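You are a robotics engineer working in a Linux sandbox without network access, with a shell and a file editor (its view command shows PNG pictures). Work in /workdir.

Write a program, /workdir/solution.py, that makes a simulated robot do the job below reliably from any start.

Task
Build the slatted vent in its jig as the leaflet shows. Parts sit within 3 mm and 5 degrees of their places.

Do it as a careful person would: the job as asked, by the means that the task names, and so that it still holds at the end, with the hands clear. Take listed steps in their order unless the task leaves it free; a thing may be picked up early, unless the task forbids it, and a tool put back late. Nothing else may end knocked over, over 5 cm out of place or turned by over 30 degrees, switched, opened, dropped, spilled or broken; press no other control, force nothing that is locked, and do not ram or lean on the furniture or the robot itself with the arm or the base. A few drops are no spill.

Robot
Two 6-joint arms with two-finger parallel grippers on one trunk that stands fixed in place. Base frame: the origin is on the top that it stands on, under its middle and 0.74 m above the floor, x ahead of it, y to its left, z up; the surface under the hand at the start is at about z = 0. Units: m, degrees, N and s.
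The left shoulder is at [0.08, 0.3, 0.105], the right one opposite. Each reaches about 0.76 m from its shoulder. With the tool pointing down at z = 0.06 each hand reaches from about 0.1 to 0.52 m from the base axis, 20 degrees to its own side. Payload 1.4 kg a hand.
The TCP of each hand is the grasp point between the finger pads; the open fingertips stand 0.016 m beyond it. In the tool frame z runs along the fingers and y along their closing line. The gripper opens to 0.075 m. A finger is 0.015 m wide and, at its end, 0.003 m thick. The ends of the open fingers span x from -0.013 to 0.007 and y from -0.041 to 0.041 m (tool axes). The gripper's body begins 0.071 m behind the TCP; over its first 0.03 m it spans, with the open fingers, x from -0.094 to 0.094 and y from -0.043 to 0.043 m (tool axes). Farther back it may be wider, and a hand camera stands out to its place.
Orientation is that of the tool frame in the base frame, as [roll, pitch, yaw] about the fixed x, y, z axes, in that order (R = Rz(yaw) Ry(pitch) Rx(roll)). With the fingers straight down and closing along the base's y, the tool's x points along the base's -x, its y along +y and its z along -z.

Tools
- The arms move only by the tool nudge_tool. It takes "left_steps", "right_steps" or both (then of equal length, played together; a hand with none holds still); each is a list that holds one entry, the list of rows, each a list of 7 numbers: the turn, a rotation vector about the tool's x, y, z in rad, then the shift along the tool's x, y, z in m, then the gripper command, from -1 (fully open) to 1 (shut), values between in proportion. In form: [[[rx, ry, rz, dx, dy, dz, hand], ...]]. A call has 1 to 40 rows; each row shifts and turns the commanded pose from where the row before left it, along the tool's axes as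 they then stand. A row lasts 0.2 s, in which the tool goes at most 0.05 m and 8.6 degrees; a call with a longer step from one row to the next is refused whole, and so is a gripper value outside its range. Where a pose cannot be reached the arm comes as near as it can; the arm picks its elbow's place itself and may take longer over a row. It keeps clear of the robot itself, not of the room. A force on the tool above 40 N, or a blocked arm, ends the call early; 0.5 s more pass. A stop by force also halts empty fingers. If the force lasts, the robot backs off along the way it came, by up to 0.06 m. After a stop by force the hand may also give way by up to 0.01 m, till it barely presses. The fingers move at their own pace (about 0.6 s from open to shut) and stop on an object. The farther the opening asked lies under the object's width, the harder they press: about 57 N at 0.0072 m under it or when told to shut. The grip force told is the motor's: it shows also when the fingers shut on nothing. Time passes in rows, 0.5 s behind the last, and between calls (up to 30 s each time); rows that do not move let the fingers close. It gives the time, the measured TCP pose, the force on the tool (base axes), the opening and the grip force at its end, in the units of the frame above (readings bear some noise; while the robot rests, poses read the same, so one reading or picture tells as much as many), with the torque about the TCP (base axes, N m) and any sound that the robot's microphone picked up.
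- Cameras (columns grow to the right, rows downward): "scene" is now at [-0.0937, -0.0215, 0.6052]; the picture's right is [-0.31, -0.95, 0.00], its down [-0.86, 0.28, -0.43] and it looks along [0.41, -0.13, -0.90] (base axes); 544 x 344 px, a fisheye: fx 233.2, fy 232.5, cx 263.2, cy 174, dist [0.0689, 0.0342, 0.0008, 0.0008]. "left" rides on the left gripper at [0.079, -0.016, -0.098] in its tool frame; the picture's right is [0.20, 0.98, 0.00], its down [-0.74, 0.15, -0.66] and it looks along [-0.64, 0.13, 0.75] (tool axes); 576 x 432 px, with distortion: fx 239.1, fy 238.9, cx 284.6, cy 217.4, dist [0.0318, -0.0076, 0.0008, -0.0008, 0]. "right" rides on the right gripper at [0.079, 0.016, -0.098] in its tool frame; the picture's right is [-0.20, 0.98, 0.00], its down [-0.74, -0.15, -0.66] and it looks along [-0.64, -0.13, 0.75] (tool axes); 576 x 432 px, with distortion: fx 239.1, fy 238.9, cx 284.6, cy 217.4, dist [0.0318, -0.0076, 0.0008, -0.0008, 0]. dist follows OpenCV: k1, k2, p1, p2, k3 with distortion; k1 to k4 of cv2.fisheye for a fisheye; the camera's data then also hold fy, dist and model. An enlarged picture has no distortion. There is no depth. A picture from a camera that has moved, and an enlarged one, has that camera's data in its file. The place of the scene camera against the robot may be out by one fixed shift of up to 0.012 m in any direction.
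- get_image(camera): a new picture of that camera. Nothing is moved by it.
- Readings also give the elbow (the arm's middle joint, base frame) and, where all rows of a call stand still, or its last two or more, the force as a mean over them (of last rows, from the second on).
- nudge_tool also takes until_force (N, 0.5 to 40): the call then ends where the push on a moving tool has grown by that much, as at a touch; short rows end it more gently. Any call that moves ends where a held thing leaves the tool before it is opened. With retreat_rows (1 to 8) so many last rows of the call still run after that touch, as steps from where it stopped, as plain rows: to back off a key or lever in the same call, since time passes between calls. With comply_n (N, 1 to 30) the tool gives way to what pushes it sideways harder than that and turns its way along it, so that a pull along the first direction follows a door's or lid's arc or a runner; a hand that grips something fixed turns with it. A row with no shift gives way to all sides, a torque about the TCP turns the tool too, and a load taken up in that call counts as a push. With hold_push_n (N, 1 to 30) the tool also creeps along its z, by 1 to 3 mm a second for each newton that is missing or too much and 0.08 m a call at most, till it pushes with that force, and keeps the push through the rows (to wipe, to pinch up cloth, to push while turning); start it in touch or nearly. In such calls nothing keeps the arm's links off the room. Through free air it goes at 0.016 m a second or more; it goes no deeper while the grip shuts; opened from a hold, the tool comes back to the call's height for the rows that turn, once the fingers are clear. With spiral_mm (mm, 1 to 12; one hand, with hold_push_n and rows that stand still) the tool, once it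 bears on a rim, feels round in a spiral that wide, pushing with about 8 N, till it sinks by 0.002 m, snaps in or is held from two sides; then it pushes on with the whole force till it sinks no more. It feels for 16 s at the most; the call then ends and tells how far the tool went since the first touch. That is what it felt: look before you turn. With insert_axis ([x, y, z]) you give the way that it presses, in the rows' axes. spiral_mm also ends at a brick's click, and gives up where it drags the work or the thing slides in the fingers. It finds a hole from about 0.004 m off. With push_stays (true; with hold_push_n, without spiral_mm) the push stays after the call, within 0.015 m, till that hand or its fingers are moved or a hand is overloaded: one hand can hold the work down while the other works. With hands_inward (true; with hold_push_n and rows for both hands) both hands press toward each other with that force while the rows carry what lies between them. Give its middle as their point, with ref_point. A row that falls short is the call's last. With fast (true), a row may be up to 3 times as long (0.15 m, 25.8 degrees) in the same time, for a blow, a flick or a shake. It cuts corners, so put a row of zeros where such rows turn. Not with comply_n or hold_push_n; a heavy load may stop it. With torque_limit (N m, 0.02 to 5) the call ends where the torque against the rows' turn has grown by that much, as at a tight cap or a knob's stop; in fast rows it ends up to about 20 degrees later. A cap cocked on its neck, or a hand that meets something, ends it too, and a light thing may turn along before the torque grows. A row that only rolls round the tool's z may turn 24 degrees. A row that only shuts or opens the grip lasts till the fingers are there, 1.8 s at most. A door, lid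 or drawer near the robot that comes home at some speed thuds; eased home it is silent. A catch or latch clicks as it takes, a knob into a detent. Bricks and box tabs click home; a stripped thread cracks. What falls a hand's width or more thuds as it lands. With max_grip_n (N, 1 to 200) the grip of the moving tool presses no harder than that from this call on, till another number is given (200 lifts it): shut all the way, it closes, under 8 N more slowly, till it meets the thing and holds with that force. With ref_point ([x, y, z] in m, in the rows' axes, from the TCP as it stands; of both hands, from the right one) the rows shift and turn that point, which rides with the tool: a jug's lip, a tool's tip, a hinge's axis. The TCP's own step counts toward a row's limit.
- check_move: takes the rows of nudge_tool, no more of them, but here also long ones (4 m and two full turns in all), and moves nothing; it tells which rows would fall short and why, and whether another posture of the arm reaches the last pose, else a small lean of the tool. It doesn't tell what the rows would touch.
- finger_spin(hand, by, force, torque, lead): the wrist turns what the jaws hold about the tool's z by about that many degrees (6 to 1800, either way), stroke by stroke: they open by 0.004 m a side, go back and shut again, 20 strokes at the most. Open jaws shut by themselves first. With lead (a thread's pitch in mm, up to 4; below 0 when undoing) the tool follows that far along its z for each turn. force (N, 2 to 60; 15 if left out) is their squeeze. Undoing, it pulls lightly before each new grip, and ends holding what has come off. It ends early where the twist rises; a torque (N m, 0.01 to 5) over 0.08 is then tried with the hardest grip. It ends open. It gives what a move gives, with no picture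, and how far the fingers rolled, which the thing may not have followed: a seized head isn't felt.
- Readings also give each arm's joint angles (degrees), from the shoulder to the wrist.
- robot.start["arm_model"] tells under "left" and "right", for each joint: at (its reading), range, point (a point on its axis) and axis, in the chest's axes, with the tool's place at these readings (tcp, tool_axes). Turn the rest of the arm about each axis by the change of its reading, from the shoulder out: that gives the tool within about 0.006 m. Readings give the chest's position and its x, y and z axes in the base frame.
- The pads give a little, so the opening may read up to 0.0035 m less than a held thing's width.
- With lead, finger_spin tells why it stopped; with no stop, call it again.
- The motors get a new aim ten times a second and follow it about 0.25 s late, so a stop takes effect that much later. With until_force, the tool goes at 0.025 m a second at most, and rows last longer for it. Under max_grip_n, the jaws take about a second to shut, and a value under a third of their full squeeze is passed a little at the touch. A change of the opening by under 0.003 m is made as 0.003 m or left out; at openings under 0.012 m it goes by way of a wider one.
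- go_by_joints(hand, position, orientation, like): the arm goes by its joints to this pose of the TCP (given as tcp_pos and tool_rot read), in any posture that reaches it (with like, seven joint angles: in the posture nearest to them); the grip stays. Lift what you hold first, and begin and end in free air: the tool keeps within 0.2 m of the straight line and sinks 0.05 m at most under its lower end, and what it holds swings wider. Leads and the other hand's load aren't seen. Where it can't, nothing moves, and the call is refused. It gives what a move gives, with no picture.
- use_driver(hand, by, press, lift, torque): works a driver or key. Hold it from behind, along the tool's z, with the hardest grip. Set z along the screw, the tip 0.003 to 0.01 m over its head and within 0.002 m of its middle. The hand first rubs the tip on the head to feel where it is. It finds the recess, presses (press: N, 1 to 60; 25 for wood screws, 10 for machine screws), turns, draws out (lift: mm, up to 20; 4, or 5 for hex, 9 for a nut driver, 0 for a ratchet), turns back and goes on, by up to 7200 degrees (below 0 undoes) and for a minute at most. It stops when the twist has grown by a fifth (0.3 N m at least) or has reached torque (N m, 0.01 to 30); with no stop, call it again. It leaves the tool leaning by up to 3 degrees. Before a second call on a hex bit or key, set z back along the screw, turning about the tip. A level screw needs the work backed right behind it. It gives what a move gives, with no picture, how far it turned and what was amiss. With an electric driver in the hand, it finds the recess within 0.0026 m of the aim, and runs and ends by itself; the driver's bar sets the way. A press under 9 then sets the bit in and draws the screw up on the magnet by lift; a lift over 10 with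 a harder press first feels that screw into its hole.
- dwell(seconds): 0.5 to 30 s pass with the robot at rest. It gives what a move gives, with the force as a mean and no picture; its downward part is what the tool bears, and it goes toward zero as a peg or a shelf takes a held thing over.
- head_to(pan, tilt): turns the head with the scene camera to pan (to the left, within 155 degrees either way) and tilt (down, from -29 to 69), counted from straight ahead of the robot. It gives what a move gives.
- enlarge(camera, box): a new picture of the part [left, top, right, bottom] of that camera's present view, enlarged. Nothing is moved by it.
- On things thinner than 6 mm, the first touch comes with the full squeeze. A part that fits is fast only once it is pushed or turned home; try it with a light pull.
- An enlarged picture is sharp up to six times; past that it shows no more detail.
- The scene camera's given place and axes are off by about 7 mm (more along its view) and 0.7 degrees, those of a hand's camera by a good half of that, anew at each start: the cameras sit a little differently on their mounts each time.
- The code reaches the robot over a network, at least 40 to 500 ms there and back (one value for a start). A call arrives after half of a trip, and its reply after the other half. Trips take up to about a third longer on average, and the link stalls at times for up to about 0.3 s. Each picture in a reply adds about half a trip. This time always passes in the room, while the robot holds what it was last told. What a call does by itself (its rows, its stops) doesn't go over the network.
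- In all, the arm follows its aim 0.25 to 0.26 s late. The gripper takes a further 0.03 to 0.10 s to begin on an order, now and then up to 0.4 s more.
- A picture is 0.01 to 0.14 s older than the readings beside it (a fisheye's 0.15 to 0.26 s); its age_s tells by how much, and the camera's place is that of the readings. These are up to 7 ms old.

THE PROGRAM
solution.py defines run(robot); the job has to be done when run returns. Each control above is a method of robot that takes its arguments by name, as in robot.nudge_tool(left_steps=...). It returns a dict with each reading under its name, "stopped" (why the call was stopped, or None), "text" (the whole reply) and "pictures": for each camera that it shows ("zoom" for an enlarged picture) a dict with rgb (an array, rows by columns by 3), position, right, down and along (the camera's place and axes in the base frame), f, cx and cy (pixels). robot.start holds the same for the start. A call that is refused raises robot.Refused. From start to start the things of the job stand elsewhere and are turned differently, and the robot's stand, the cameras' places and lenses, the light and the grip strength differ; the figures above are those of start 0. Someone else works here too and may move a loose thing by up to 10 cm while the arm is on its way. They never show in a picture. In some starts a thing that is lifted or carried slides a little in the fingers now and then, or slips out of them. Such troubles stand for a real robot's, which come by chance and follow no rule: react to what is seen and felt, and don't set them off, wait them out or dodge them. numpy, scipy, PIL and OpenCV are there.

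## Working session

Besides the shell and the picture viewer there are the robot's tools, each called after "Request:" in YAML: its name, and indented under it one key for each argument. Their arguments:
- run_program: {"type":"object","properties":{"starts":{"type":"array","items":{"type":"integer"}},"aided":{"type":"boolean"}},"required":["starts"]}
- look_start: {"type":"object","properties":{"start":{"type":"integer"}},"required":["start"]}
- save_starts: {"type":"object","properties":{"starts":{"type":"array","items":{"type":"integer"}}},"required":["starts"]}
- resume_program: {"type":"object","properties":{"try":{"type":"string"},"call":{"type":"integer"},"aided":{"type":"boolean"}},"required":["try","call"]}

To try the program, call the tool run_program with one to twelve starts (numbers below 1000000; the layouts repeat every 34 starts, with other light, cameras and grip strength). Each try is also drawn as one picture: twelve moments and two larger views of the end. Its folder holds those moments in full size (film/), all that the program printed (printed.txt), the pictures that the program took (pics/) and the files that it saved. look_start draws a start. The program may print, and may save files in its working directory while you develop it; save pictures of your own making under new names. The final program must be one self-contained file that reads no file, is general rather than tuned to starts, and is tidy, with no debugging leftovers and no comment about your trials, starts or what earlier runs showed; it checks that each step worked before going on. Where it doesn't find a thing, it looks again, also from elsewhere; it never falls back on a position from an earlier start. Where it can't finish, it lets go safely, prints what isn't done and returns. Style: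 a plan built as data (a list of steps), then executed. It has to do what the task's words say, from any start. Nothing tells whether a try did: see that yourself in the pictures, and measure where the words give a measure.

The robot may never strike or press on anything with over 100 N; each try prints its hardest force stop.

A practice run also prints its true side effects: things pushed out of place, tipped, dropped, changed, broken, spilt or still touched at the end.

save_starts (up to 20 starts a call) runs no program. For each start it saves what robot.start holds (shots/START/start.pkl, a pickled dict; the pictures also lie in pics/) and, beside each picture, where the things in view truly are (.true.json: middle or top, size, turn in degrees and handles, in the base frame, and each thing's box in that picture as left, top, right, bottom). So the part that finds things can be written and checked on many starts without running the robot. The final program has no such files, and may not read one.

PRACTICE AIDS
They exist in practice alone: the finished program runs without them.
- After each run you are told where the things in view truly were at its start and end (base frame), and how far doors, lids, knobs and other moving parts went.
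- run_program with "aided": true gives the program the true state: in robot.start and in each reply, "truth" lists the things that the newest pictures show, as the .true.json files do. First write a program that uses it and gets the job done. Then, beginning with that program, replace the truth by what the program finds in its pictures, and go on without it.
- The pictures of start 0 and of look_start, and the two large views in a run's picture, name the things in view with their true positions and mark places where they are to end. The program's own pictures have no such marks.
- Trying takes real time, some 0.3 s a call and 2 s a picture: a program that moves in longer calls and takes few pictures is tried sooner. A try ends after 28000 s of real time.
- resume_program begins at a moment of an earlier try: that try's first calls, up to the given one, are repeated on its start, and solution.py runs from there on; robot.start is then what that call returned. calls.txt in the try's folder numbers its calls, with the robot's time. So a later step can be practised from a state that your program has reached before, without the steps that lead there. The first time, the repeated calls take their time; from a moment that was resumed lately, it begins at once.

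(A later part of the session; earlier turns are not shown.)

```bash
cd /workdir; cat src/f_find.py src/b_parts.py
```

```text
# ---------------------------------------------------------------- finding things on the bench

CELL = 2 * MM
BENCH_X, BENCH_Y = np.arange(0.04, 0.68, CELL), np.arange(-0.76, 0.76, CELL)


def on_a_top(T, mm, degrees, loose=0.01):
    """Covariance of a thing at T that may slide and turn on a level top, and rise or tip by `loose`."""
    axes = np.kron(np.eye(2), T[:3, :3].T)
    return axes @ spread((mm, mm, loose), (loose, loose, degrees)) @ axes.T


def postures(kind, lying):
    """The different ways in which a part rests with the same footprint, upright or lying."""
    tip = pose() if not lying else rot("y" if kind is DOWEL else "x", 90)
    found = []
    for flip in BOX_TURNS:
        if not any(apart(tip @ flip, other @ twin)[1] < DEG for other in found for twin in kind.twins):
            found.append(tip @ flip)
    return found


def all_postures(kind):
    return postures(kind, False) + postures(kind, True)


def posture_of(part):
    """The part's pose in the nearest level frame; of its equal turns, the part is given the one that fits."""
    twin, posture = max(itertools.product(part.kind.twins, all_postures(part.kind)),
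                        key=lambda pair: round((part.world @ pair[0] @ inv(pair[1]))[2, 2], 4))
    part.T, part.cov = part.T @ twin, spread_from(twin, part.cov)
    return posture


def is_near(kind, A, B, mm, degrees):
    """Whether two poses of a part are about the same, but for its equal turns."""
    return apart(A, B)[0] < mm * MM and any(apart(A, B @ twin)[1] < degrees * DEG for twin in kind.twins)


def look_alikes(kind):
    return [other for other in KIT if np.allclose(other.shape.high, kind.shape.high)]


def shading(views, part, others):
    """How much darker the views are where an upright jamb's top should be hollow than where it should be whole."""
    if len(look_alikes(part.kind)) < 2 or abs(part.world[2, 2]) < 0.7:
        return 0.0
    points, hollow = part.shape.face(part.world[2, :3])
    points, total = apply(part.world, points), 0.0
    for view in views:
        eye, pixels = view.camera.world[:3, 3], view.pixels_of(points)
        shown = view.inside(pixels, 2) & (first_hits(others, eye, points - eye)[0] > 1)
        if (shown & ~hollow).any():
            light = np.log(sample(view.rgb, pixels[shown]).mean(1) + 12)
            darker = np.clip((np.median(light[~hollow[shown]]) - light) / 0.2, -1, 1)
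            total += darker @ (hollow[shown] - hollow[shown].mean())
    return total


def best_reading(views, part, others, kinds):
    """Of the kinds and postures that have a part's outline, the one that the views bear out best, with its fit."""
    readings = [Part(kind, part.T @ flip, part.parent, part.cov) for kind in kinds for flip in postures(kind, False)]
    fits = [Fit(views, [reading], others + [reading], [reading]).run((4,)) for reading in readings]
    return max(zip(readings, fits), key=lambda pair: pair[1].evidence() + 2 * shading(views, pair[0], others))


class Survey:
    """Enlarged pictures that cover the bench, and the search for things by their colour and edges."""

    FLOORS = np.array([0, JIG_TOP, (JIG_TOP + FRAME_TOP) / 2, FRAME_TOP]) * MM

    def __init__(self, views, mistaken, jig):
        self.views, self.mistaken, self.jig = views, mistaken, jig
        self.eye = views[0].camera.world[:3, 3]
        features = [np.dstack([chroma(view.rgb), np.log(view.rgb.mean(2) + 12)]) for view in views]
        seen = np.concatenate([self._from_above(view, image, 0)[0][::8, ::8].reshape(-1, 3)
                               for view, image in zip(views, features)])
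        seen = seen[seen.any(1)]
        blue = seen[:, 0] < np.percentile(seen[:, 0], 5) + 0.2
        bench = np.median(seen[blue], axis=0)
        self.odds = []
        for image in features:
            odds = {colour: np.exp(-0.5 * (((image - bench - mean) / sd) ** 2).sum(2)).astype(np.float32)
                    for colour, (mean, sd) in COLOURS.items()}
            total = sum(odds.values()) + 1e-4
            self.odds.append({colour: value / total for colour, value in odds.items()})

    @staticmethod
    def _from_above(view, image, height):
        """An image laid out over the bench's cells at a height, and which cells it covers."""
        C = view.camera.world
        ahead = C[:2, 3] + C[:2, 2] * (height - C[2, 3]) / C[2, 2]
        points = np.c_[ahead + box(both(0.05), both(0.05), [0])[:, :2], np.full(4, height)]
        cells = (points[:, 1::-1] - (BENCH_Y[0], BENCH_X[0])) / CELL
        warp = cv2.getPerspectiveTransform(np.float32(view.pixels_of(points)), np.float32(cells))
        return [cv2.warpPerspective(np.float32(layer), warp, (len(BENCH_Y), len(BENCH_X)))
                for layer in (image, np.ones(image.shape[:2]))]

    def _plan(self, masks, height):
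        """The masks seen from above. Once the jig is known, the shelves and what lies beside the bench are left out."""
        layers, covers = zip(*[self._from_above(view, mask, height) for view, mask in zip(self.views, masks)])
        plan = np.float32(sum(layers) / np.maximum(sum(covers), 1))
        if self.jig:
            y = self.eye[1] + (BENCH_Y - self.eye[1]) / (1 - height / self.eye[2]) - self.jig.T[1, 3]
            plan *= (BENCH_X - self.jig.T[0, 3] < BENCH_AREA[0])[:, None] & (y > BENCH_AREA[1]) & (y < BENCH_AREA[2])
        return plan

    def _masks(self, colours, known):
        """Where each view shows the colours; what known things cover counts neither for nor against."""
        masks = [sum(odds[colour] for colour in colours) for odds in self.odds]
        for view, mask in zip(self.views, masks):
            for body in known:
                if apply(inv(view.camera.world), body.corners())[:, 2].min() > 0.02:
                    outline = cv2.convexHull(np.int32(np.rint(view.pixels_of(body.corners()))))
                    cover = cv2.fillConvexPoly(np.zeros(mask.shape, np.uint8), outline, 1) > 0
                    mask[cover] = (np.minimum if body.shape.colour in colours else np.maximum)(mask[cover], 0.35)
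        return masks

    def footprints(self, colours, size, floor, known, count):
        """The likeliest places (x, y, yaw) of a block of these colours and this size, standing on a floor."""
        masks = self._masks(colours, known)
        plan = np.min([self._plan(masks, floor + share * size[2]) for share in (0.1, 0.5, 0.95)], axis=0)
        rows, columns = np.nonzero(cv2.blur(plan, (3, 3)) > 0.55)
        if not len(rows):
            return []
        filled = np.c_[columns, rows, np.ones(len(rows))]
        inner = np.maximum(np.rint(size[:2] / CELL).astype(int) - 1, 1) // 2 * 2 + 1
        outer = inner + 8
        peaks = []
        for yaw in np.arange(0, 180, np.clip(0.6 / size[:2].max(), 2.5, 8)):
            spin = cv2.getRotationMatrix2D((0, 0), -yaw, 1)
            spin[:, 2] = outer[::-1] / 2 - (filled @ spin.T).min(0)
            turned = cv2.warpAffine(plan, spin, np.int32((filled @ spin.T).max(0) + outer[::-1] / 2).tolist())
            within, around = (cv2.boxFilter(turned, -1, cells[::-1].tolist(), normalize=False,
                                            borderType=cv2.BORDER_CONSTANT) for cells in (inner, outer))
            score = within / inner.prod() - 0.6 * (around - within) / (outer.prod() - inner.prod())
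            rows, columns = np.nonzero((score > 0.3) & (score == cv2.dilate(score, np.ones((7, 7), np.uint8))))
            cells = np.c_[columns, rows, np.ones(len(rows))] @ cv2.invertAffineTransform(spin).T
            peaks += [(score[r, c], BENCH_X[0] + CELL * v, BENCH_Y[0] + CELL * u, yaw)
                      for r, c, (u, v) in zip(rows, columns, cells)]
        places = []
        for _, x, y, yaw in sorted(peaks, reverse=True):
            gaps = [np.hypot(x - p, y - q) + abs((yaw - r + 90) % 180 - 90) * DEG * size[:2].max() / 2
                    for p, q, r in places]
            if len(places) < count and all(gap > 0.02 for gap in gaps):
                places.append((x, y, yaw))
        return places

    def find_fixture(self, name, shape, known, holder=None, camera=None):
        """A fixture and the parts that a holder offers, or None. With camera, that frame is fitted too."""
        colours = [shape.colour] + ([holder.kind.shape.colour] if holder else [])
        fits = []
        for x, y, yaw in self.footprints(colours, shape.high - shape.low, 0, known, 5):
            T = pose((x, y, 0)) @ rot("z", (yaw + 90) % 180 - 90)
            fixture = Body(name, shape, T, cov=on_a_top(T, 8, 2))
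            things = [fixture] + [Part(holder.kind, place, fixture) for place in (holder.places if holder else [])]
            fits.append(Fit(self.views, things, known + things, [fixture]).run((24, 8, 4), search=True))
        fit = max(fits, key=Fit.evidence, default=None)
        if fit and camera:
            fit = Fit(self.views, fit.watched, fit.bodies, fit.frames + [camera]).run((10, 4))
        if fit is None or fit.support()[0] < 0.36:
            return None
        fit.watched[0].cov = on_a_top(fit.watched[0].T, 1, 0.4)
        return fit.watched

    def find_part(self, kinds, known, may_have_fallen):
        """The best borne-out part that is of one of these kinds and not among the known things, or None.

        It stands upright on the bench or, if it may have fallen, lies on any side and on top of anything.
        """
        found = []
        for kind in kinds:
            alike = [other for other in look_alikes(kind) if other in kinds]
            if kind is alike[0]:
                found += [self._confirm(guess, alike, known) for guess in self._guesses(kind, known, may_have_fallen)]
        return max(filter(None, found), key=lambda entry: entry[0], default=(0, None))[1]

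    def _guesses(self, kind, known, may_have_fallen):
        size = kind.shape.size_in(pose())
        standing = [pose((x, y, size[2] / 2)) @ rot("z", yaw)
                    for x, y, yaw in self.footprints([kind.shape.colour], size, 0, known, 6)]
        fallen = [Part(kind, T, cov=spread(4, 6 if kind is DOWEL else (7, 3, 3)), is_adrift=True)
                  for T in (self._fallen_poses(kind, known, standing) if may_have_fallen else [])]
        return [Part(kind, T, cov=on_a_top(T, 4, 3)) for T in standing] + fallen

    def _fallen_poses(self, kind, known, tried):
        poses = list(tried)
        for lying, floor in itertools.product((False, True), self.FLOORS):
            posture = postures(kind, lying)[0]
            size = kind.shape.size_in(posture)
            for x, y, yaw in self.footprints([kind.shape.colour], size, floor, known, 3):
                T = self._at_rest(kind, pose((x, y, floor + size[2] / 2)) @ rot("z", yaw) @ posture, posture, known)
                if T is not None and not any(is_near(kind, T, other, 5, 5) for other in poses):
                    poses.append(T)
        return poses[len(tried):]

    def _at_rest(self, kind, T, posture, known):
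        """How a part that is seen at T would rest on the known things; None if that is not at about this height."""
        middle, along, size = T[:3, 3], (T @ inv(posture))[:3, 0], kind.shape.size_in(posture)
        level = pose(middle) @ rot("z", np.arctan2(along[1], along[0]) / DEG)
        grid = box(*[np.linspace(-half, half, int(half / 0.003) + 2) for half in size[:2] / 2 - MM], [0])
        sky = middle * (1, 1, 0) + 5 * UP
        tops = 5 * (1 - np.minimum(first_hits([body for body in known if body.exact], sky,
                                              apply(level, grid) * (1, 1, 0) - sky)[0], 1))
        height, *slopes = linprog([1, 0, 0], -np.c_[np.ones(len(grid)), grid[:, :2]], -tops, bounds=(None, None)).x
        rest = level @ rot("y", -np.arctan(slopes[0]) / DEG) @ rot("x", np.arctan(slopes[1]) / DEG)
        rise, sight = height + size[2] / 2 / rest[2, 2] - middle[2], middle - self.eye
        aside = np.cross(sight, along)
        rest[:3, :3] = turn(-UP * (aside @ rest[:3, 0]) / (aside @ np.cross(UP, rest[:3, 0]))) @ rest[:3, :3]
        return shifted(rest, sight * rise / sight[2]) @ posture if abs(rise) < 0.014 else None

    def _confirm(self, guess, kinds, known):
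        """Fits a guess; gives how clearly the views bear it out and the part, or None if they do not."""
        if Fit(self.views, [guess], known + [guess], [guess]).run((14, 5), search=True).support()[0] < 0.25:
            return None
        part, fit = best_reading(self.views, guess, known, kinds)
        support, count = fit.support()
        support -= 0.08 * sum(is_near(part.kind, other.T, part.T, 8, 8)
                              for other in self.mistaken if other.kind is part.kind)
        if support < 0.45:
            return None
        if guess.is_adrift:
            part.is_adrift, part.cov = True, 4 * fit.cov_of(part) + spread(1.5, 1.5)
            posture = posture_of(part)
            rest = self._at_rest(part.kind, part.T, posture, known)
            is_at_rest = rest is not None and is_near(part.kind, rest, part.T, 6, 9)
            part.T, support = (rest, support - 0.03) if is_at_rest else (part.T, support - 0.1)
        else:
            part.cov = on_a_top(part.T, 1.5, 0.6, 0.05)
        filling = self.filling(part, known)
        return ((support - 0.3) * np.sqrt(count) * filling ** 2, part) if filling > 0.6 else None

    def colour_seen(self, part, others, if_nowhere):
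        """How well the part's colour shows (0 to 1) where it should stand out from what is behind it."""
        inner, colour, values = apply(part.world, 0.7 * part.shape.points[::4]), part.shape.colour, []
        is_alike = np.array([body.shape.colour == colour for body in others] + [False])
        for view, odds in zip(self.views, self.odds):
            eye, pixels = view.camera.world[:3, 3], view.pixels_of(inner)
            distance, behind = first_hits(others, eye, inner - eye)
            shown = view.inside(pixels) & (distance > 1) & ~is_alike[behind]
            values += list(sample(odds[colour] + odds["holder"] * (colour == "pine"), pixels)[shown])
        return np.mean(values) if len(values) > 10 else if_nowhere

    def filling(self, part, known):
        """How well the part's colour shows where the part should be; nil if a known thing takes its place."""
        overlap = -Obstacles(known).distances(apply(part.world, 0.7 * part.shape.points[::4])).min()
        return self.colour_seen(part, known, 0) if overlap < (3.5 if part.is_adrift else 1.5) * MM else 0

    def find_leaflet(self):
        """The leaflet that leans behind the jig, by the line of its foot; or None."""
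        paper = cv2.blur(self._plan(self._masks(["paper"], []), 0), (3, 5)) > 0.7
        paper &= (BENCH_X > self.jig.T[0, 3] + 0.12)[:, None] & (np.abs(BENCH_Y - self.jig.T[1, 3]) < 0.3)
        columns = np.flatnonzero(paper.any(0))
        if len(columns) < 50:
            return None
        xs, ys = BENCH_X[paper[:, columns].argmax(0)] - 4 * MM, BENCH_Y[columns] - np.median(BENCH_Y[columns])
        lines = [(np.percentile(xs - slope * ys, 15), slope) for slope in np.linspace(-0.3, 0.3, 41)]
        x, slope = max(lines, key=lambda line: (np.abs(xs - line[0] - line[1] * ys) < 3 * MM).sum())
        T = pose((x, np.median(BENCH_Y[columns]), 0)) @ rot("z", -np.arctan(slope) / DEG) @ rot("y", LEAFLET_LEAN)
        return Body("leaflet", LEAFLET, T, exact=False)


class Obstacles:
    """The boxes round some bodies, for clearance checks."""

    def __init__(self, bodies):
        middles = [body.world @ pose((body.shape.low + body.shape.high) / 2) for body in bodies]
        self.back = np.array([inv(T) for T in middles]).reshape(-1, 4, 4)
        self.halves = np.array([(body.shape.high - body.shape.low) / 2 for body in bodies]).reshape(-1, 1, 3)

    def distances(self, points, floor=True):
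        """Each point's distance from the nearest box or from the bench (0.03 at most); negative inside."""
        middle = (points.min(0) + points.max(0)) / 2
        radius = np.linalg.norm(points - middle, axis=1).max()
        beyond = np.abs(self.back[:, :3, :3] @ middle + self.back[:, :3, 3]) - self.halves[:, 0]
        near = np.linalg.norm(np.maximum(beyond, 0), axis=1) < radius + 0.03
        back = self.back[near]
        beyond = np.abs(points @ back[:, :3, :3].transpose(0, 2, 1) + back[:, None, :3, 3]) - self.halves[near]
        distance = np.sqrt((np.maximum(beyond, 0) ** 2).sum(2)) + np.minimum(beyond.max(2), 0)
        return np.minimum(distance.min(0, initial=0.03), points[:, 2] if floor else 0.03)


# ---------------------------------------------------------------- the kit, in mm

# Mean and spread of each material's colour against the bench: red over blue, green, brightness (all logs).
COLOURS = {"bench": ((0, 0, -0.1), (0.09, 0.04, 0.5)),
           "jig": ((0.48, -0.065, -0.25), (0.06, 0.025, 0.4)),
           "holder": ((0.63, 0.01, -0.05), (0.08, 0.028, 0.4)),
           "pine": ((0.72, 0.07, 0.2), (0.13, 0.028, 0.45)),
           "cedar": ((1.12, -0.12, -0.5), (0.16, 0.05, 0.6)),
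           "green": ((0.27, 0.3, 0), (0.1, 0.08, 0.6)),
           "paper": ((0.35, -0.01, 0.55), (0.05, 0.025, 0.25)),
           "robot": ((0.31, -0.01, -0.6), (0.07, 0.03, 0.4))}

JIG_TOP, GROOVE_FLOOR, FRAME_TOP = 18.0, 12.0, 58.0
JAMB_X, BOARD_Y, DOWEL_Y = 69.2, 122.2, 136.6
SLAT_MOUTHS = 65.7 - 34.0 * np.arange(6)
SLAT_SLIDE = 52.0
DOWEL_SLIDE = 22.0


def both(half):
    return -half, half


def jig_shape():
    top = (GROOVE_FLOOR, JIG_TOP)
    solids = [box(both(98.1), both(165.3), (0, GROOVE_FLOOR)), box(both(59.6), both(115.4), top)]
    for s in (-1, 1):
        solids += [box((s * 78.75, s * 98.1), both(165.3), top), box(both(78.75), (s * 145.9, s * 165.3), top),
                   box(both(59.6), (s * 129.0, s * 145.9), top)]
    return Shape(solids, "jig")


def jamb_shape(side):
    """A jamb with its housings on the given side: two upright ones and six stopped ones at 45 degrees."""
    face, inner, outer, gap = (3 * side, 9 * side), 115.75, 128.6, 6.65 / np.sqrt(2)
    drop = SLAT_SLIDE / np.sqrt(2)
    low = 23 - drop - gap / 2
    solids = [box(both(145), (-9 * side, 3 * side), both(23)), box(both(inner), face, (-23, low)),
              box((-145, -outer), face, both(23)), box((outer, 145), face, both(23))]
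    left = [(-inner, low), (-inner, 23)]
    for mouth in -SLAT_MOUTHS:
        foot, stop = (mouth - gap - 23 + low, low), (mouth - drop + gap / 2, low)
        solids += [prism(left + [(mouth - gap, 23), foot], 1, face),
                   prism([foot, stop, (stop[0] - gap, low + gap)], 1, face)]
        left = [stop, (mouth + gap, 23)]
    solids.append(prism(left + [(inner, 23), (inner, low)], 1, face))
    return Shape(solids, "pine", [((x, 0, 23), 4.28, 1) for x in both(DOWEL_Y)], pitch=3)


def board_shape(half, ease, taper, colour):
    """A board whose top and bottom edges are eased all round."""
    x, y, z = half
    return Shape([np.vstack([box(both(x), both(y), both(z - taper)),
                             box(both(x - ease), both(y - ease), both(z))])], colour, pitch=3)


def dowel_shape():
    return Shape([np.vstack([rod(4.04, both(17.2)), rod(2.9, both(19))])], "pine", pitch=2)


def facing_shape(half, hole, lap, side):
    """A facing whose ends are halved; they keep the half on the given side."""
    return Shape([box(both(half), both(18), (0, 6 * side)), box(both(lap), both(18), (0, -6 * side))],
                 "green", [((x, 0, max(0, 6 * side)), 4.66, 1) for x in both(hole)])


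# Twins are the turns that leave a part unchanged; play is how far off it may meet its seat and still go in.
# The fingers reach grip_depth down its faces, at one of the offsets along it and with one of the leans.
Kind = namedtuple("Kind", "name shape count twins play grip_depth grip_offsets leans")
HALF_TURNS = [pose(), rot("z", 180)]
BOX_TURNS = HALF_TURNS + [rot("x", 180), rot("y", 180)]
ROD_TURNS = [rot("z", a) @ rot("x", b) for b in (0, 180) for a in range(0, 360, 15)]
LONG_GRIPS, SHORT_GRIPS = (0, 20, -20, 40, -40, 65, -65), (0, 15, -15, 35, -35)
LEANS = (0, 10, -10, 20, -20, 30, 40, 50)
NEAR_JAMB = Kind("near jamb", jamb_shape(1), 1, [pose()], 1.5, 24, LONG_GRIPS, LEANS)
FAR_JAMB = NEAR_JAMB._replace(name="far jamb", shape=jamb_shape(-1))
BOARD = Kind("end board", board_shape((65.55, 6, 23), 1.2, 1.6, "pine"), 2, BOX_TURNS, 1.4, 20, SHORT_GRIPS, LEANS)
SLAT = Kind("slat", board_shape((65.35, 3, 24), 1.1, 2.2, "cedar"), 6, BOX_TURNS, 1.9, 12, (0, 15, -15), LEANS)
DOWEL = Kind("dowel", dowel_shape(), 4, ROD_TURNS, 1.2, 11, (0,), (0, 10, 20, 30, 40))
LONG_FACING = Kind("long facing", facing_shape(154.5, DOWEL_Y, 118, -1), 2, HALF_TURNS, 1.6, 8.5, LONG_GRIPS, LEANS)
SHORT_FACING = Kind("short facing", facing_shape(87.2, JAMB_X, 50.7, 1), 2, HALF_TURNS, 1.4, 8.5, SHORT_GRIPS, LEANS)
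KIT = [NEAR_JAMB, FAR_JAMB, BOARD, SLAT, DOWEL, LONG_FACING, SHORT_FACING]

JIG = jig_shape()
Holder = namedtuple("Holder", "name shape kind places")
RACK = Holder("slat rack", Shape([box(both(76), both(113.8), (0, 15.7))], "holder"), SLAT,
              [pose((0, (95 - 38 * k) * MM, 28 * MM)) for k in range(6)])
BLOCK_HOLES = [57 - 38 * k for k in range(4)]
BLOCK = Holder("dowel block", Shape([box(both(18.1), both(76.3), (0, 14))], "holder",
                                    [((0, y, 14), 4.3, 1) for y in BLOCK_HOLES]), DOWEL,
               [pose((0, y * MM, 22 * MM)) for y in BLOCK_HOLES])
HOLDERS = (RACK, BLOCK)

# The bench's two shelves, from the jig; and the leaflet, from the middle of its foot.
SHELF_BOARDS = [((248, 657), (115, 132))] + [(ys, (0, 115)) for ys in ((248, 266), (441, 459), (637, 657))]
SHELVES = [Shape([box((281, 530), side * np.array(ys), zs)], "pine", pitch=200)
           for side in (-1, 1) for ys, zs in SHELF_BOARDS]
SHELF_UNDERSIDE = 0.115
BENCH_AREA = (0.34, -0.585, 0.705)
LEAFLET = Shape([box((0, 60), both(230), (-30, 340))], "paper", pitch=200)
LEAFLET_LEAN = 23


# ---------------------------------------------------------------- the robot's own shapes, in mm

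FINGERTIP = np.array([1, 0, 16]) * MM
FULL_OPENING = 0.075


def finger_shape(side, near_rail):
    """A finger with its pad at y = 0; its carriage rides on the rail near the camera or on the other."""
    tip, knee = box((-4.9, 6.6), (0, 2.8), [16]), box((-29.5, 7.8), (0.8, 7.2), [-13])
    shoulder = box((-71.5, 7.2), (4.4, 24.4), [-52.7])
    solids = [np.vstack([tip, knee]), np.vstack([knee, shoulder]), box((-93, 7.2), (4.4, 24.4), (-62, -52.7)),
              box((-27.6, 7.2) if near_rail else (-93, -44.5), (-33.5, 24.4), (-67.7, -62))]
    return Shape([solid * [1, side, 1] for solid in solids], "robot", pitch=3)


def camera_shape(mount):
    """A hand's camera and the bar that carries it, in the tool's frame."""
    case = apply(mount, box(both(14), both(14), (-22, -3)) * MM) / MM
    joint = box(both(5.5), both(5.5), both(5.5))
    return Shape([case, np.vstack([joint + case.mean(0) - (0, 0, 3), joint + (-44, 0, -133)])], "robot", pitch=8)


FINGERS = {hand: [finger_shape(side, (side > 0) == (hand == "left")) for side in (-1, 1)] for hand in HANDS}
PALM = Shape([box((-96, 4), both(44), (-86, -69)), rod(34, (-190, -86)) + [-44, 0, 0],
              box((-95, -70), both(16), (-112, -86))], "robot", pitch=12)
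STAND = [Shape([solid], "robot", pitch=200) for solid in (
    box(both(58), both(58), (0, 40)), box((-110, 30), both(35), (0, 660)),
    box((25, 100), (190, 410), (0, 10)), box((25, 100), (-410, -190), (0, 10)))]
LINK_SHAPES = [Shape([solid], "robot", pitch=30) for solid in (
    box(both(60), both(60), (-105, 40)),
    box(both(45), both(50), (-40, 305)),
    np.vstack([box((-85, 40), both(45), (-40, 60)), box((-100, -20), both(45), (270, 280))]),
    box(both(70), both(42), (-35, 110)))]
```

```bash
cd /workdir; cat src/e_arm.py; cat src/debug.py; cat /tmp/r4.py; cat /tmp/r1.py
```

```text
# ---------------------------------------------------------------- one arm

class Setback(Exception):
    """A move or a check did not go as planned."""


class Arm:
    """An arm, with what has been learnt of its sag and of the errors of its readings.

    The readings are off by two angles a joint (a lasting one and one that changes with posture) and by
    a shift of the base. A Kalman filter takes these from the hand camera's fits.
    """

    ERROR_SPREAD = np.r_[np.full(6, 2.0 * DEG), np.full(6, 0.3 * DEG), np.array([10, 10, 2]) * MM]
    BACKLASH = np.array([0.12, 0.08, 0.08, 0.08, 0.1, 0.06]) * DEG
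    FRICTION = np.array([0.35, 1.2, 0.7, 0.6, 0.6, 0.6]) * DEG
    PARKED = np.array([115, 12, 92, 62, 0, 0]) * DEG
    ALL = np.ones(6, bool)
    FINE = np.array([True, False, False, True, True, True])
    SHOULDER = np.array([False, True, False, False, False, False])

    def __init__(self, robot, hand):
        self.robot, self.hand = robot, hand
        self.parked = self.PARKED * ([1, 1, 1, 1, 1, 1] if hand == "left" else [-1, 1, 1, 1, 1, 1])
        self.errors, self.error_cov = np.zeros(15), np.diag(self.ERROR_SPREAD ** 2)
        self.sag = np.zeros(6)
        read = self._pose_in(robot.start)
        self.joints = solve_joints(hand, read)
        self.command, self.in_step = self.joints.copy(), False
        self.asked_opening = FULL_OPENING
        self.tool = Frame(read)
        self.camera = Frame(inv(read) @ camera_pose(robot.start["pictures"][hand]), self.tool, spread((3, 3, 5), 0.5))
        self.fingers = [Body("finger", shape, pose(), self.tool, exact=False) for shape in FINGERS[hand]]
        self.links = [Body("link", shape, pose(), exact=False) for shape in LINK_SHAPES]
        self.rigid = [PALM, camera_shape(self.camera.T)]
        self.bodies = self.fingers + self.links
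        self.bodies += [Body("hand", shape, pose(), self.tool, exact=False) for shape in self.rigid]
        self.held = self.way_back = None
        skins = [shape.points[::2] for shape in FINGERS[hand] + self.rigid]
        self.skin = np.vstack(skins)
        self.skin_spread = np.repeat([[0, -0.5, 0], [0, 0.5, 0], [0, 0, 0], [0, 0, 0]], list(map(len, skins)), axis=0)
        self.skin_margin = 2 * MM + 0.035 * np.linalg.norm(self.skin - FINGERTIP, axis=1)
        self._take(robot.start)

    # -- where the arm truly is

    def _pose_in(self, reply):
        angles = reply[self.hand + "_tool_rot"]
        return pose(reply[self.hand + "_tcp_pos"], Rotation.from_euler("xyz", angles, degrees=True).as_matrix())

    def _take(self, reply):
        self.opening = reply[self.hand + "_width"]
        for finger, side in zip(self.fingers, (-1, 1)):
            finger.T = pose((0, side * self.opening / 2, 0))
        self._track(self._pose_in(reply))

    def _track(self, read):
        joints = solve_joints(self.hand, read)
        kept = np.ones(15)
        kept[6:12] = np.exp(-np.linalg.norm(joints - self.joints) / (90 * DEG))
        self.errors *= kept
        self.error_cov = self.error_cov * np.outer(kept, kept) + np.diag((1 - kept ** 2) * self.ERROR_SPREAD ** 2)
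        self.joints = joints
        self._place_bodies()

    def _place_bodies(self):
        self.tool.T = self.pose_at(self.joints)
        for body, T in zip(self.links, link_poses(self.hand, self.joints + self.offsets)):
            body.T = T
        turns = jacobian_of(self.hand, self.joints + self.offsets)
        self._effect = np.c_[turns, turns, np.r_[self.tool.T[:3, :3].T, np.zeros((3, 3))]]
        self.tool.cov = (self._effect @ self.error_cov @ self._effect.T + (turns * self.BACKLASH ** 2) @ turns.T
                         + spread(0.3, 0.05))
        self._expected = self.tool.T.copy(), self.tool.cov.copy()

    @property
    def offsets(self):
        return self.errors[:6] + self.errors[6:12]

    def pose_at(self, joints):
        """The tool's true pose when the joints read as given."""
        return shifted(tool_pose(self.hand, joints + self.offsets), self.errors[12:])

    def joints_for(self, T):
        """What the joints read when the tool is truly at T."""
        return solve_joints(self.hand, shifted(T, -self.errors[12:])) - self.offsets

    def learn(self):
        """Takes over the pose and covariance that a fit has left in the tool's frame."""
        T, cov = self._expected
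        gain = self.error_cov @ self._effect.T @ np.linalg.inv(cov)
        self.errors += gain @ step_between(T, self.tool.T)
        self.error_cov -= gain @ (cov - self.tool.cov) @ gain.T
        self.errors[6:12] += self.joints_for(self.tool.T) - self.joints
        self._place_bodies()

    def view(self):
        return View(self.robot.get_image(camera=self.hand)["pictures"][self.hand], self.camera)

    def plain_view(self):
        """A view from the hand's camera without the distortion of its lens."""
        height, width = self.robot.start["pictures"][self.hand]["rgb"].shape[:2]
        return View(self.robot.enlarge(camera=self.hand, box=[0, 0, width, height])["pictures"]["zoom"], self.camera)

    def calibrate_camera(self):
        """Finds how the camera sits on the hand from the look of the fingers at three openings."""
        for finger in self.fingers:
            finger.exact = True
        for opening in (FULL_OPENING, 0.04, 0.016):
            self.set_opening(opening)
            Fit([self.view()], self.fingers, self.bodies, [self.camera]).run((16, 6), search=True).keep()
        for finger in self.fingers:
            finger.exact = False

    def clearance(self, joints, opening, obstacles):
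        """How far hand and arm keep from the obstacles at these readings, beyond their safety margins."""
        *links, tool = [shifted(T, self.errors[12:]) for T in link_poses(self.hand, joints + self.offsets)]
        skin = apply(tool, self.skin + self.skin_spread * opening)
        hand = obstacles.distances(skin) - self.skin_margin
        arm = obstacles.distances(np.vstack([apply(links[k], LINK_SHAPES[k].points) for k in (2, 3)])) - 8 * MM
        return min(hand.min(), arm.min(), self.gap_to_itself(joints, skin) if joints[2] > 130 * DEG else np.inf)

    def gap_to_itself(self, joints, points):
        """How far some points keep from this arm's own shoulder and upper arm."""
        links = [Body("link", shape, T) for shape, T in zip(LINK_SHAPES[:2], link_poses(self.hand, joints))]
        return Obstacles(links).distances(points, floor=False).min()

    def gap_to(self, other, T, opening, other_opening):
        """How far this hand keeps from the other one, whose tool is at T in this tool's frame."""
        points = apply(T, other.skin + other.skin_spread * other_opening)
        fingers = [shape.depth(points - (0, side * opening / 2, 0)) for shape, side in zip(FINGERS[self.hand], (-1, 1))]
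        return (np.min(fingers + [shape.depth(points) for shape in self.rigid], axis=0) - other.skin_margin).min()

    @property
    def is_parked(self):
        return np.abs(self.joints - self.parked).max() < 6 * DEG

    @property
    def has_load(self):
        return self.held is not None and self.opening > self.held.shape.size_in(self.held.grips[0])[1] - 4 * MM

    # -- moving

    def send(self, commands):
        """Commands the given joint angles, one set to a row."""
        grip = float(np.clip(1 - 2 * self.asked_opening / FULL_OPENING, -1, 1))
        rows, last = [], self.command
        for joints in np.clip(commands, JOINT_LOW, JOINT_HIGH):
            A, B = tool_pose(self.hand, last), tool_pose(self.hand, joints)
            count = int((np.array(apart(A, B)) / (0.048, 8.4 * DEG)).max()) + 1
            poses = [blend(A, B, k / count) for k in range(count + 1)]
            rows += [[*np.roll(step_between(P, Q), 3).tolist(), grip] for P, Q in zip(poses, poses[1:])]
            last = joints
        for first in range(0, len(rows), 40):
            reply = self.robot.nudge_tool(**{self.hand + "_steps": [rows[first:first + 40]]})
            self._take(reply)
            if reply["stopped"]:
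                self.command, self.in_step = self.joints - self.sag, False
                raise Setback(f"the {self.hand} arm was stopped ({reply['stopped']})")
        self.command = last

    def _ramp(self, path, pace, friction=FRICTION):
        """Commands that lead through the given readings, ahead by each joint's friction; pace is m a row."""
        path = np.array([self.joints] + list(path))
        lengths = [max(np.linalg.norm(self.pose_at(a)[:3, 3] - self.pose_at(b)[:3, 3]), 0.2 * np.abs(a - b).max())
                   for a, b in zip(path, path[1:])]
        marks = np.r_[0, np.cumsum(lengths)]
        share = np.linspace(0, 1, int(1.2 * marks[-1] / pace) + 2)
        along = marks[-1] * (share - 0.25 * np.sin(2 * np.pi * share) / (2 * np.pi))
        aims = np.array([np.interp(along, marks, column) for column in path.T]).T
        way, commands = np.zeros(6), []
        for before, aim in zip(aims, aims[1:]):
            way = np.clip(way + (aim - before) / (0.3 * DEG), -1, 1)
            commands.append(aim - self.sag + way * friction)
        return commands

    def follow(self, path, pace):
        """Keeps close to a path, as is needed among or against other things."""
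        commands = self._ramp(path, pace)
        self.send(commands + commands[-1:] * 2 + [path[-1] - self.sag])

    def ease(self, T):
        """Takes the load off the hand and moves it a little towards T; it may end too low, but hardly too high."""
        self.relax()
        commands = self._ramp(self.line(T), 0.002, self.FRICTION * np.where(self.SHOULDER, 0.5, 1))
        self.send(commands + commands[-1:])

    def go(self, path, pace=0.025):
        """Goes along a path through free air, and settles on its end."""
        self.settle(path[-1], self.ALL, self._ramp(path[:-1] + [path[-1] - DEG], pace))

    def settle(self, joints, free, lead_in=None):
        """Brings the free joints onto the given readings, always from below, for so they stop most evenly."""
        commands = [np.where(free, joints - self.sag + way * self.FRICTION + back * DEG, self.command)
                    for way, back in ((-1, -1), (-1, -1), (1, -0.5), (1, 0), (1, 0), (0, 0))]
        self.send(lead_in + commands[1:] if lead_in else commands)
        trust = np.where(self.FINE, 0.3, 0.6) if lead_in else 0.7 * free
        self.sag += trust * np.clip(self.joints - joints, -DEG, DEG)

    def line(self, T, start=None):
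        """The joint readings along a straight way of the tool to T."""
        start = self.tool.T if start is None else start
        count = int(np.ceil(apart(start, T)[0] / 0.012)) + 1
        return [self.joints_for(blend(start, T, (k + 1) / count)) for k in range(count)]

    def relax(self):
        """Commands the joints to stay where they are, so that the hand no longer presses."""
        self.send([self.joints - self.sag] * 2)

    def landing(self, T, points, free):
        """The readings at which the free joints alone bring some points of the tool over their places at T."""
        wanted = apply(T, points)

        def misses(change):
            there = self.pose_at(self.joints + change * free)
            gaps = apply(there, points) - wanted
            level = gaps[:, 2].mean()
            return np.r_[(gaps * (1, 1, 0.12)).ravel() / np.sqrt(len(points)), level,
                         0.01 * step_between(there, T)[3:], 1e-3 * change] / MM

        joints = self.joints + least_squares(misses, np.zeros(6), method="lm", x_scale=DEG, xtol=1e-4).x * free
        return joints, np.linalg.norm((apply(self.pose_at(joints), points) - wanted)[:, :2], axis=1).max()

    def aim(self, look, tool, points, tolerance):
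        """Steers by sight till the shoulder alone would bring the hand to tool(); gives its reading there."""
        for turns_left in range(5, -1, -1):
            look()
            joints, miss = self.landing(tool(), points(), self.SHOULDER)
            if miss < tolerance or not turns_left:
                return joints[1]
            self.settle(self.landing(tool(), points(), self.SHOULDER | self.FINE)[0], self.FINE)

    def lower(self, shoulder, pace=0.003):
        """Lowers the tool with the shoulder joint alone, towards the given reading."""
        start = max(self.command[1], self.joints[1] - self.sag[1] + self.FRICTION[1])
        count = int(abs(shoulder - self.joints[1]) * self.lever(self.joints) / pace) + 2
        angles = np.linspace(start, start + shoulder - self.joints[1], count)
        self.send([np.where(self.SHOULDER, angle, self.command) for angle in np.r_[angles, angles[-1], angles[-1]]])

    def lever(self, joints):
        """How far the tool sinks for each radian of the shoulder joint."""
        return -self.pose_at(joints)[2, :3] @ jacobian_of(self.hand, joints + self.offsets)[:3, 1]

    def raised(self, joints, height):
        """The readings after the shoulder alone has raised the tool by about that height."""
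        return joints - self.SHOULDER * height / self.lever(joints)

    def wiggle(self, joints, size):
        """Swings the wrist about the given readings, by up to that many degrees beyond its friction."""
        phase = np.linspace(0, 1, 25)[:, None]
        swing = np.sqrt(np.sin(np.pi * phase).clip(0)) * np.sin(2 * np.pi * phase * [0, 0, 0, 4, 5, 3])
        middle = np.where(self.FINE, joints - self.sag, self.command)
        self.send(middle + swing * (self.FRICTION + size * DEG))

    def set_opening(self, opening):
        self.asked_opening = min(opening, FULL_OPENING)
        self.send([self.command] * 3)

    def fall_in_step(self):
        """Shakes the friction out of the joints, so that they read as they are commanded."""
        swing = np.array([0.8, 1.8, 1.3, 1.2, 1.2, 1.1]) * DEG
        self.send([self.command + swing * (-1) ** k * (1.3 - k / 22) for k in range(24)] + [self.command] * 3)
        self.command, self.sag, self.in_step = self.joints.copy(), np.zeros(6), True
# ---- development only: logging, overlays, checkpoints
import json,pickle,time,os,traceback,io
np.set_printoptions(precision=2,suppress=True,linewidth=220)
RESUME=None; STOP=None; PICS=True; VERB=False; DROPS={}
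#CONFIG
class Proxy:
    def __init__(s,r): s.r=r; s.start=r.start; s.Refused=r.Refused; s.n=0; s.pics=0; s.truth=[]; s.clock=0; s.last=None
    def __getattr__(s,k):
        def f(**kw):
            s.n+=1; s.pics+=k in('get_image','enlarge'); rep=getattr(s.r,k)(**kw); s.clock=rep.get('clock',s.clock); s.last=rep
            if rep.get('truth') and rep.get('pictures'): s.truth=rep['truth']
            if rep.get('stopped'): log('STOPPED',rep['stopped'])
            snd=[l for l in rep.get('text','').splitlines() if 'sound' in l.lower() or 'heard' in l.lower()]
            if snd: log('SOUND',snd)
            return rep
        return f
_T0=time.time(); _P=None; _L=None; _depth=0
def log(*a):
    global _L
    if _L is None: _L=open('log.txt','w')
    print('%4d %5.0f'%(_P.n if _P else 0,_P.clock if _P else 0),' '*_depth+' '.join(str(x) for x in a),file=_L,flush=True)
def s6(d): return '[%5.1f %5.1f %5.1f|%5.2f %5.2f %5.2f]'%(*(d[:3]*1e3),*(d[3:]/DEG))
def registry():
    g=globals(); R={k:v for k,v in g.items() if isinstance(v,(type,Shape,Kind,Holder))}
    for k in KIT: R['shape '+k.name]=k.shape
    for h in (RACK,BLOCK): R['shape '+h.name]=h.shape
    for nm,L in (('SH',SHELVES),('ST',STAND),('LK',LINK_SHAPES),('FL',FINGERS['left']),('FR',FINGERS['right'])):
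        for i,v in enumerate(L): R[nm+str(i)]=v
    R['robot']=_P; R['Refused']=_P.Refused; return R
def save(b,name):
    ids={id(v):k for k,v in registry().items()}
    class P(pickle.Pickler):
        def persistent_id(s,o): return ids.get(id(o))
    P(open(name,'wb')).dump(b)
def load(name):
    R=registry()
    class U(pickle.Unpickler):
        def persistent_load(s,k): return R[k]
    return U(open(name,'rb')).load()
def draw(fit,view,label=''):
    im=np.clip(view.rgb,0,255).astype(np.uint8)[:,:,::-1].copy()
    for e in fit.edges:
        if e.view is not view: continue
        px=project(view.lens,apply(inv(view.camera.world)@e.body.world,e.points)); s=e.support()
        for p,q in zip(px,s): cv2.circle(im,tuple(int(v) for v in np.rint(p*16)),10,(0,255,0) if q>0.3 else (0,0,255),-1,cv2.LINE_AA,4)
    cv2.putText(im,label,(5,15),0,0.5,(0,255,255),1)
    return im
def wrap(cls,name,before=None,after=None,indent=0):
    if not hasattr(cls,name): return
    f=getattr(cls,name)
    def g(self,*a,**k):
        global _depth
        c=before(self,*a,**k) if before else None
        _depth+=indent
        try: r=f(self,*a,**k)
        except Setback as e:
            if not getattr(e,'told',0): log('SETBACK',e); e.told=1
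            raise
        finally: _depth-=indent
        if after: after(self,c,r,*a,**k)
        return r
    setattr(cls,name,g)
_B=None; _STEP=None; _GOAL=None
def to_true(bench):
    y0=min((.05,0,-.05,-.1),key=lambda y:abs(y-bench.jig.T[1,3])); return pose((.312,y0,0))@inv(bench.jig.T)
def truth_of(bench,part):
    c=(to_true(bench)@part.world)[:3,3]
    ts=[t for t in _P.truth if part.name in t['name'] and 'centre' in t]
    if not ts: return ''
    t=min(ts,key=lambda t:np.linalg.norm(t['centre']-c)); return 'est-true %s y%s t%s'%(((c-t['centre'])*1e3).round(1),t.get('yaw'),t.get('tilt'))
def after_look(bench,c,fit,arm,*a,**k):
    m='look %s inn %s sup %.2f/%d'%(arm.hand[0],s6(step_between(c,arm.tool.T)),*fit.support())
    if arm.held:
        m+=' held %.2f/%d %s'%(*fit.support(arm.held),s6(step_between(_HOLD,arm.held.T)) if _HOLD is not None else '')
        if _GOAL is not None and _GOAL.kind is arm.held.kind:
            h=bench.seat(_GOAL); tw=min(arm.held.kind.twins,key=lambda t:apart(h@t,arm.held.world)[1]); W=arm.held.world@inv(tw)
            if apart(h,W)[0]<0.12: m+=' seat '+s6(np.r_[W[:3,3]-h[:3,3],turn_of(W@inv(h))])
        m+=' '+truth_of(bench,arm.held)
    elif _PART is not None and _PART in fit.watched:
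        m+=' part %.2f/%d %s %s'%(*fit.support(_PART),s6(step_between(_HOLD,inv(arm.tool.T)@_PART.world)) if _PART in bench.loose or _PART.is_adrift else '',truth_of(bench,_PART))
    low=[(p.name,)+tuple(np.round(fit.support(p),2)) for p in bench.loose if fit.support(p)[1]>=40 and fit.support(p)[0]<0.38 and p.parent is None]
    log(m); json.dump(_P.truth,open('lk/%04d.json'%_P.n,'w'),default=list)
    if low: log('LOW',[(a,float(b),int(c)) for a,b,c in low])
    if PICS:
        os.makedirs('ov',exist_ok=True)
        for i,v in enumerate(fit.views): cv2.imwrite('ov/%04d_%d.jpg'%(_P.n,i),draw(fit,v,str(_P.n)),[1,88])
_HOLD=None; _PART=None
def tell(s):
    h=s.hold.tool
    return '%s cost %.1f z %s tip %s tilt %s open %.0f short %.0f'%(s.arm.hand,s.cost,h[:3,2].round(2),((h@pose(FINGERTIP))[:3,3]*1e3).round(),s.tilt,s.opening*1e3,s.short*1e3)
def before_pick(b,part,s):
    global _HOLD,_PART
    _HOLD=inv(s.hold.tool); _PART=part
    log('PICK',part.name,'at',(part.world[:3,3]*1e3).round(),'up',part.world[2,:3].round(2),tell(s))
def before_push(b,part,s,shift):
    global _HOLD,_PART
    _HOLD=inv(s.hold.tool); _PART=part
    log('PUSH',part.name,'at',(part.world[:3,3]*1e3).round(),'by',(shift*1e3).round(),tell(s))
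def before_hand(b,place,giver,s):
    global _HOLD,_PART
    _HOLD=inv(s.twin@s.hold.tool); _PART=giver.held
    log('HAND_OVER',(place[:3,3]*1e3).round(),tell(s))
def before_seat(b,st,s):
    global _GOAL,_HOLD
    _GOAL=st; _HOLD=inv(s.hold.tool); log('INSERT' if st.name in STEPS else 'SET_DOWN',(b.bench.seat(st)[:3,3]*1e3).round(),tell(s))
def before_do(b,st):
    global _STEP
    save(b,'state_%d.pkl'%_P.n)
    if st is not _STEP: log('==== STEP',st.name,'real %.0fs'%(time.time()-_T0))
    _STEP=st
_travel=Builder.travel
def travel(b,arm,goal):
    if arm.held and _STEP and _STEP.name in DROPS and goal is not None:
        f=DROPS.pop(_STEP.name)
        if f is None: f=np.random.default_rng([int(abs(v)*1e4) for v in _P.start['left_tcp_pos']]+[_P.n]).random()
        path=np.array([arm.joints]+(b.planner.route(arm,goal) or [arm.joints+1e-3])); d=np.r_[0,np.cumsum(np.abs(np.diff(path,axis=0)).max(1)+1e-9)]
        mid=np.array([np.interp(f*d[-1],d,c) for c in path.T]); arm.go([q for q,e in zip(path[1:],d[1:]) if e<f*d[-1]]+[mid])
        log('INJECT drop',round(f,2),(arm.held.world[:3,3]*1e3).round()); arm.set_opening(arm.opening+0.014); arm.set_opening(0)
        raise Setback('injected drop')
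    _travel(b,arm,goal)
Builder.travel=travel
def force(arm): return 'F%s'%np.round(_P.last[arm.hand+'_force'])
def after_follow(c,part):
    d=step_between(c,part.T)
    if np.abs(d[:3]).max()>2e-3 or np.abs(d[3:]).max()>1.5*DEG: log('SLID',s6(d))
_ff=Bench._follow_load
def _fl(part,views,bodies):
    c=part.T.copy(); _ff(part,views,bodies); after_follow(c,part)
Bench._follow_load=staticmethod(_fl)
def after_view(a,c,v):
    st=_P.start; m=inv(a._pose_in(st))@camera_pose(st['pictures'][a.hand])
    T=camera_pose(v.lens)@inv(m); R=tool_pose(a.hand,a.joints); d=np.r_[T[:3,3]-R[:3,3],step_between(R,T)[3:]]
    if np.abs(d[3:]).max()>0.17*DEG: log('DRIFT',s6(d))
wrap(Arm,'view',None,after_view)
def before_look(b,arm,*a,**k):
    os.makedirs('lk',exist_ok=True); save((b,arm,a,_P.pics,_STEP and _STEP.name),'lk/%04d.pkl'%(_P.n+1)); return arm.tool.T.copy()
wrap(Bench,'look',before_look,after_look)
for nm in ('enter','push_home','back_out'): wrap(Seating,nm,(lambda nm:lambda b,*a,**k:log(nm.upper()))(nm))
wrap(Builder,'pick',before_pick,indent=1)
wrap(Builder,'push',before_push,indent=1)
wrap(Builder,'hand_over',before_hand,indent=1)
wrap(Builder,'seat',before_seat,indent=1)
wrap(Builder,'advance',before_do)
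for nm in ('recover','search','withdraw'): wrap(Builder,nm,(lambda nm:lambda b,*a,**k:log(nm.upper()))(nm),indent=1)
wrap(Planner,'way_for',lambda *a:time.time(),lambda p,c,r,st:time.time()-c>3 and log('planned in %.0fs'%(time.time()-c)))
wrap(Bench,'find_in_seat',lambda b,st,l:st.name in b.seated,lambda b,c,r,st,l:not c and st.name in b.seated and log('FOUND_IN_SEAT',st.name,b.seated[st.name].stand_out))
wrap(Bench,'_fit_in_guides',None,lambda b,c,r,p,st,v:log('presence %.1f'%r))
wrap(Arm,'go',None,lambda s,c,r,path,**k:log('go',s.hand[0],'n',len(path),'miss',(s.joints-path[-1])/DEG))
wrap(Arm,'settle',lambda s,j,*a:(j-s.joints)*s.FINE/DEG,lambda s,c,r,j,f,*a:a or log('settle',c,'left',(j-s.joints)*s.FINE/DEG))
wrap(Arm,'follow',None,lambda s,c,r,path,**k:log('follow miss',(s.joints-path[-1])/DEG,force(s)))
wrap(Arm,'lower',lambda s,q,**k:s.joints.copy(),lambda s,c,r,q,**k:log('lower %.1f mm, short %.1f'%((q-c[1])*s.lever(s.joints)*1e3,(q-s.joints[1])*s.lever(s.joints)*1e3),'others',(s.joints-c)/DEG,force(s)))
wrap(Arm,'send',None,lambda s,c,r,cmds:VERB and log('    send',len(cmds),'cmd-read',(s.command+s.sag-s.joints)/DEG,'read',s.joints/DEG))
wrap(Arm,'wiggle',None,lambda s,c,r,j,z:log('wiggle',z,force(s)))
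wrap(Arm,'set_opening',None,lambda s,c,r,o:log('opening %.1f -> %.1f'%(o*1e3,s.opening*1e3),force(s)))
wrap(Arm,'calibrate_camera',lambda s:s.camera.T.copy(),lambda s,c,r:log('mount',c[:3,3]*1e3,s6(step_between(c,s.camera.T))))
def after_survey(b,c,r,*a,**k):
    miss={k.name:b.missing(k) for k in KIT if b.missing(k)}
    log('SURVEY missing',miss,'jig',b.jig.T[:2,3]*1e3,[(p.name,((to_true(b)@p.world)[:3,3]*1e3).round().tolist(),p.world[2,:3].round(2).tolist(),truth_of(b,p)) for p in b.loose if p.is_adrift])
    save((b,_SURVEY.views),'survey_%d.pkl'%_P.n)
_si=Survey.__init__
def _sn(s,*a):
    global _SURVEY
    _SURVEY=s; _si(s,*a)
Survey.__init__=_sn
wrap(Bench,'find_missing',None,after_survey)
wrap(Bench,'check_seated',None,lambda b,c,r,arm,st:(p:=b.seated[st.name]) and log('SEATED',st.name,'out %.1f'%(p.stand_out*1e3),truth_of(b,p),s6(np.r_[(inv(b.jig.T)@p.T)[:3,3]-st.home[:3,3],min((turn_of(inv(b.jig.T)@p.T@t@inv(st.home)) for t in p.kind.twins),key=np.linalg.norm)])))
_run=run
def run(robot):
    global _P,Builder,PLAN
    _P=Proxy(robot)
    if 'random' in DROPS:
        g=np.random.default_rng([int(abs(v)*1e4) for v in robot.start['left_tcp_pos']]); kinds=DROPS.pop('random')
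        for k in g.permutation(len(kinds))[:DROPS.pop('n',2)]: DROPS[g.choice([s.name for s in PLAN if s.kind.name==kinds[k]])]=None
        log('DROPS',DROPS)
    if STOP: PLAN=PLAN[:[s.name for s in PLAN].index(STOP)+1]
    if RESUME:
        b=load(RESUME); _P.n=int(RESUME.split('_')[-1][:-4]); b.troubles=(Setback,robot.Refused,np.linalg.LinAlgError); b.prepare=lambda:b.__dict__.pop('prepare'); cls=Builder; Builder=lambda r:b
        globals()['BuilderClass']=cls
    try: _run(_P)
    except Exception as e:
        log(traceback.format_exc()); print('FAILED',_STEP and _STEP.name,repr(e))
    log('END real %.0fs'%(time.time()-_T0))
exec(open('/workdir/src/dev.py').read())
def shade(views,part,others):
    total=0.0; info=[]
    for view in views:
        eye=view.camera.world[:3,3]; toward=unit(eye-part.world[:3,3])@part.world[:3,2]
        points,hollow=part.shape.face(np.array([0,0,toward])); points=apply(part.world,points); pixels=view.pixels_of(points)
        shown=view.inside(pixels,2)&(first_hits(others,eye,points-eye)[0]>1)&(apply(inv(view.camera.world),points)[:,2]>0.03)
        if (shown&~hollow).any():
            light=np.log(sample(view.rgb,pixels[shown]).mean(1)+12); darker=np.clip((np.median(light[~hollow[shown]])-light)/0.2,-1,1)
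            total+=darker@(hollow[shown]-hollow[shown].mean()); info.append((round(toward,2),int(hollow[shown].sum())))
    return round(total,1),info
ims=[]
for run,calls in (('019_start10',(119,121)),('019_start3',(184,186)),('021_start13',(152,154)),('025_start25',(208,210)),('025_start30',(230,232)),('021_start8',(715,))):
  for c in calls:
    try: b,arm,a,k,st=load(f'runs/{run}/lk/{c:04d}.pkl')
    except Exception as e: print(run,c,repr(e)); continue
    arm.robot=Replay(run,pic_index(run,c)); part=[o.held for o in b.arms if o.held][0]
    fit=b.look(arm); views=fit.views; others=b.bodies(but=part); others=[o for o in others if o is not part]
    out=[]
    for flip in postures(part.kind,False):
        r=Part(part.kind,part.T@flip,part.parent,part.cov); f=Fit(views,[r],others+[r],[r]).run((8,4)); out.append('%.2f/%d %.0f %s'%(*f.support(),f.evidence(),shade(views,r,others)))
    print(run,c,' | '.join(out))
    if c==calls[0]: ims.append(cv2.resize(draw(fit,views[0],label=run),(520,390)))
while len(ims)%3: ims.append(ims[0]*0)
cv2.imwrite('/workdir/pics/m.png',np.vstack([np.hstack(ims[i:i+3]) for i in range(0,len(ims),3)]))
exec(open('/workdir/src/dev.py').read())
B=load(sys.argv[1]); b=B.bench; P=B.planner; step=B.undone()[0]
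way=P.way_for(step); pick,ho=way.legs
giver=ho.giver; arm=ho.stand.arm; part=pick.part
def put(a,j): a.joints=j; a._place_bodies()
for a in b.arms: put(a,a.parked.copy())
b.loose.remove(part); part.parent=giver.tool; part.T=inv(pick.stand.hold.tool); giver.held=part
giver.opening=0.046
put(giver,giver.joints_for(ho.place@inv(part.T)))
for f,s in zip(giver.fingers,(-1,1)): f.T=pose((0,s*0.023,0))
hold=ho.stand.twin@ho.stand.hold.tool
print('giver',giver.hand,giver.joints/DEG,'z',giver.tool.T[:3,2],giver.tool.T[:3,3]); print('part',part.world)
other=[body for body in giver.bodies+[giver.held]]
for back in (0.06,0.08,0.1,0.12,0.15):
    T=drawn_back(part.world@hold,back); goal=arm.joints_for(T)
    print(back,goal/DEG,T[:3,3],T[:3,2],room_of(goal)/DEG,[(o.name,round(arm.clearance(goal,0.04,Obstacles([o]))*1e3)) for o in other], P.route(arm,goal) is not None)
goal=arm.joints_for(drawn_back(part.world@hold,0.06))
for j in np.linspace(arm.joints,goal,25): print(j/DEG,[(o.name,round(arm.clearance(j,0.04,Obstacles([o]))*1e3)) for o in other if arm.clearance(j,0.04,Obstacles([o]))<0.015])
```

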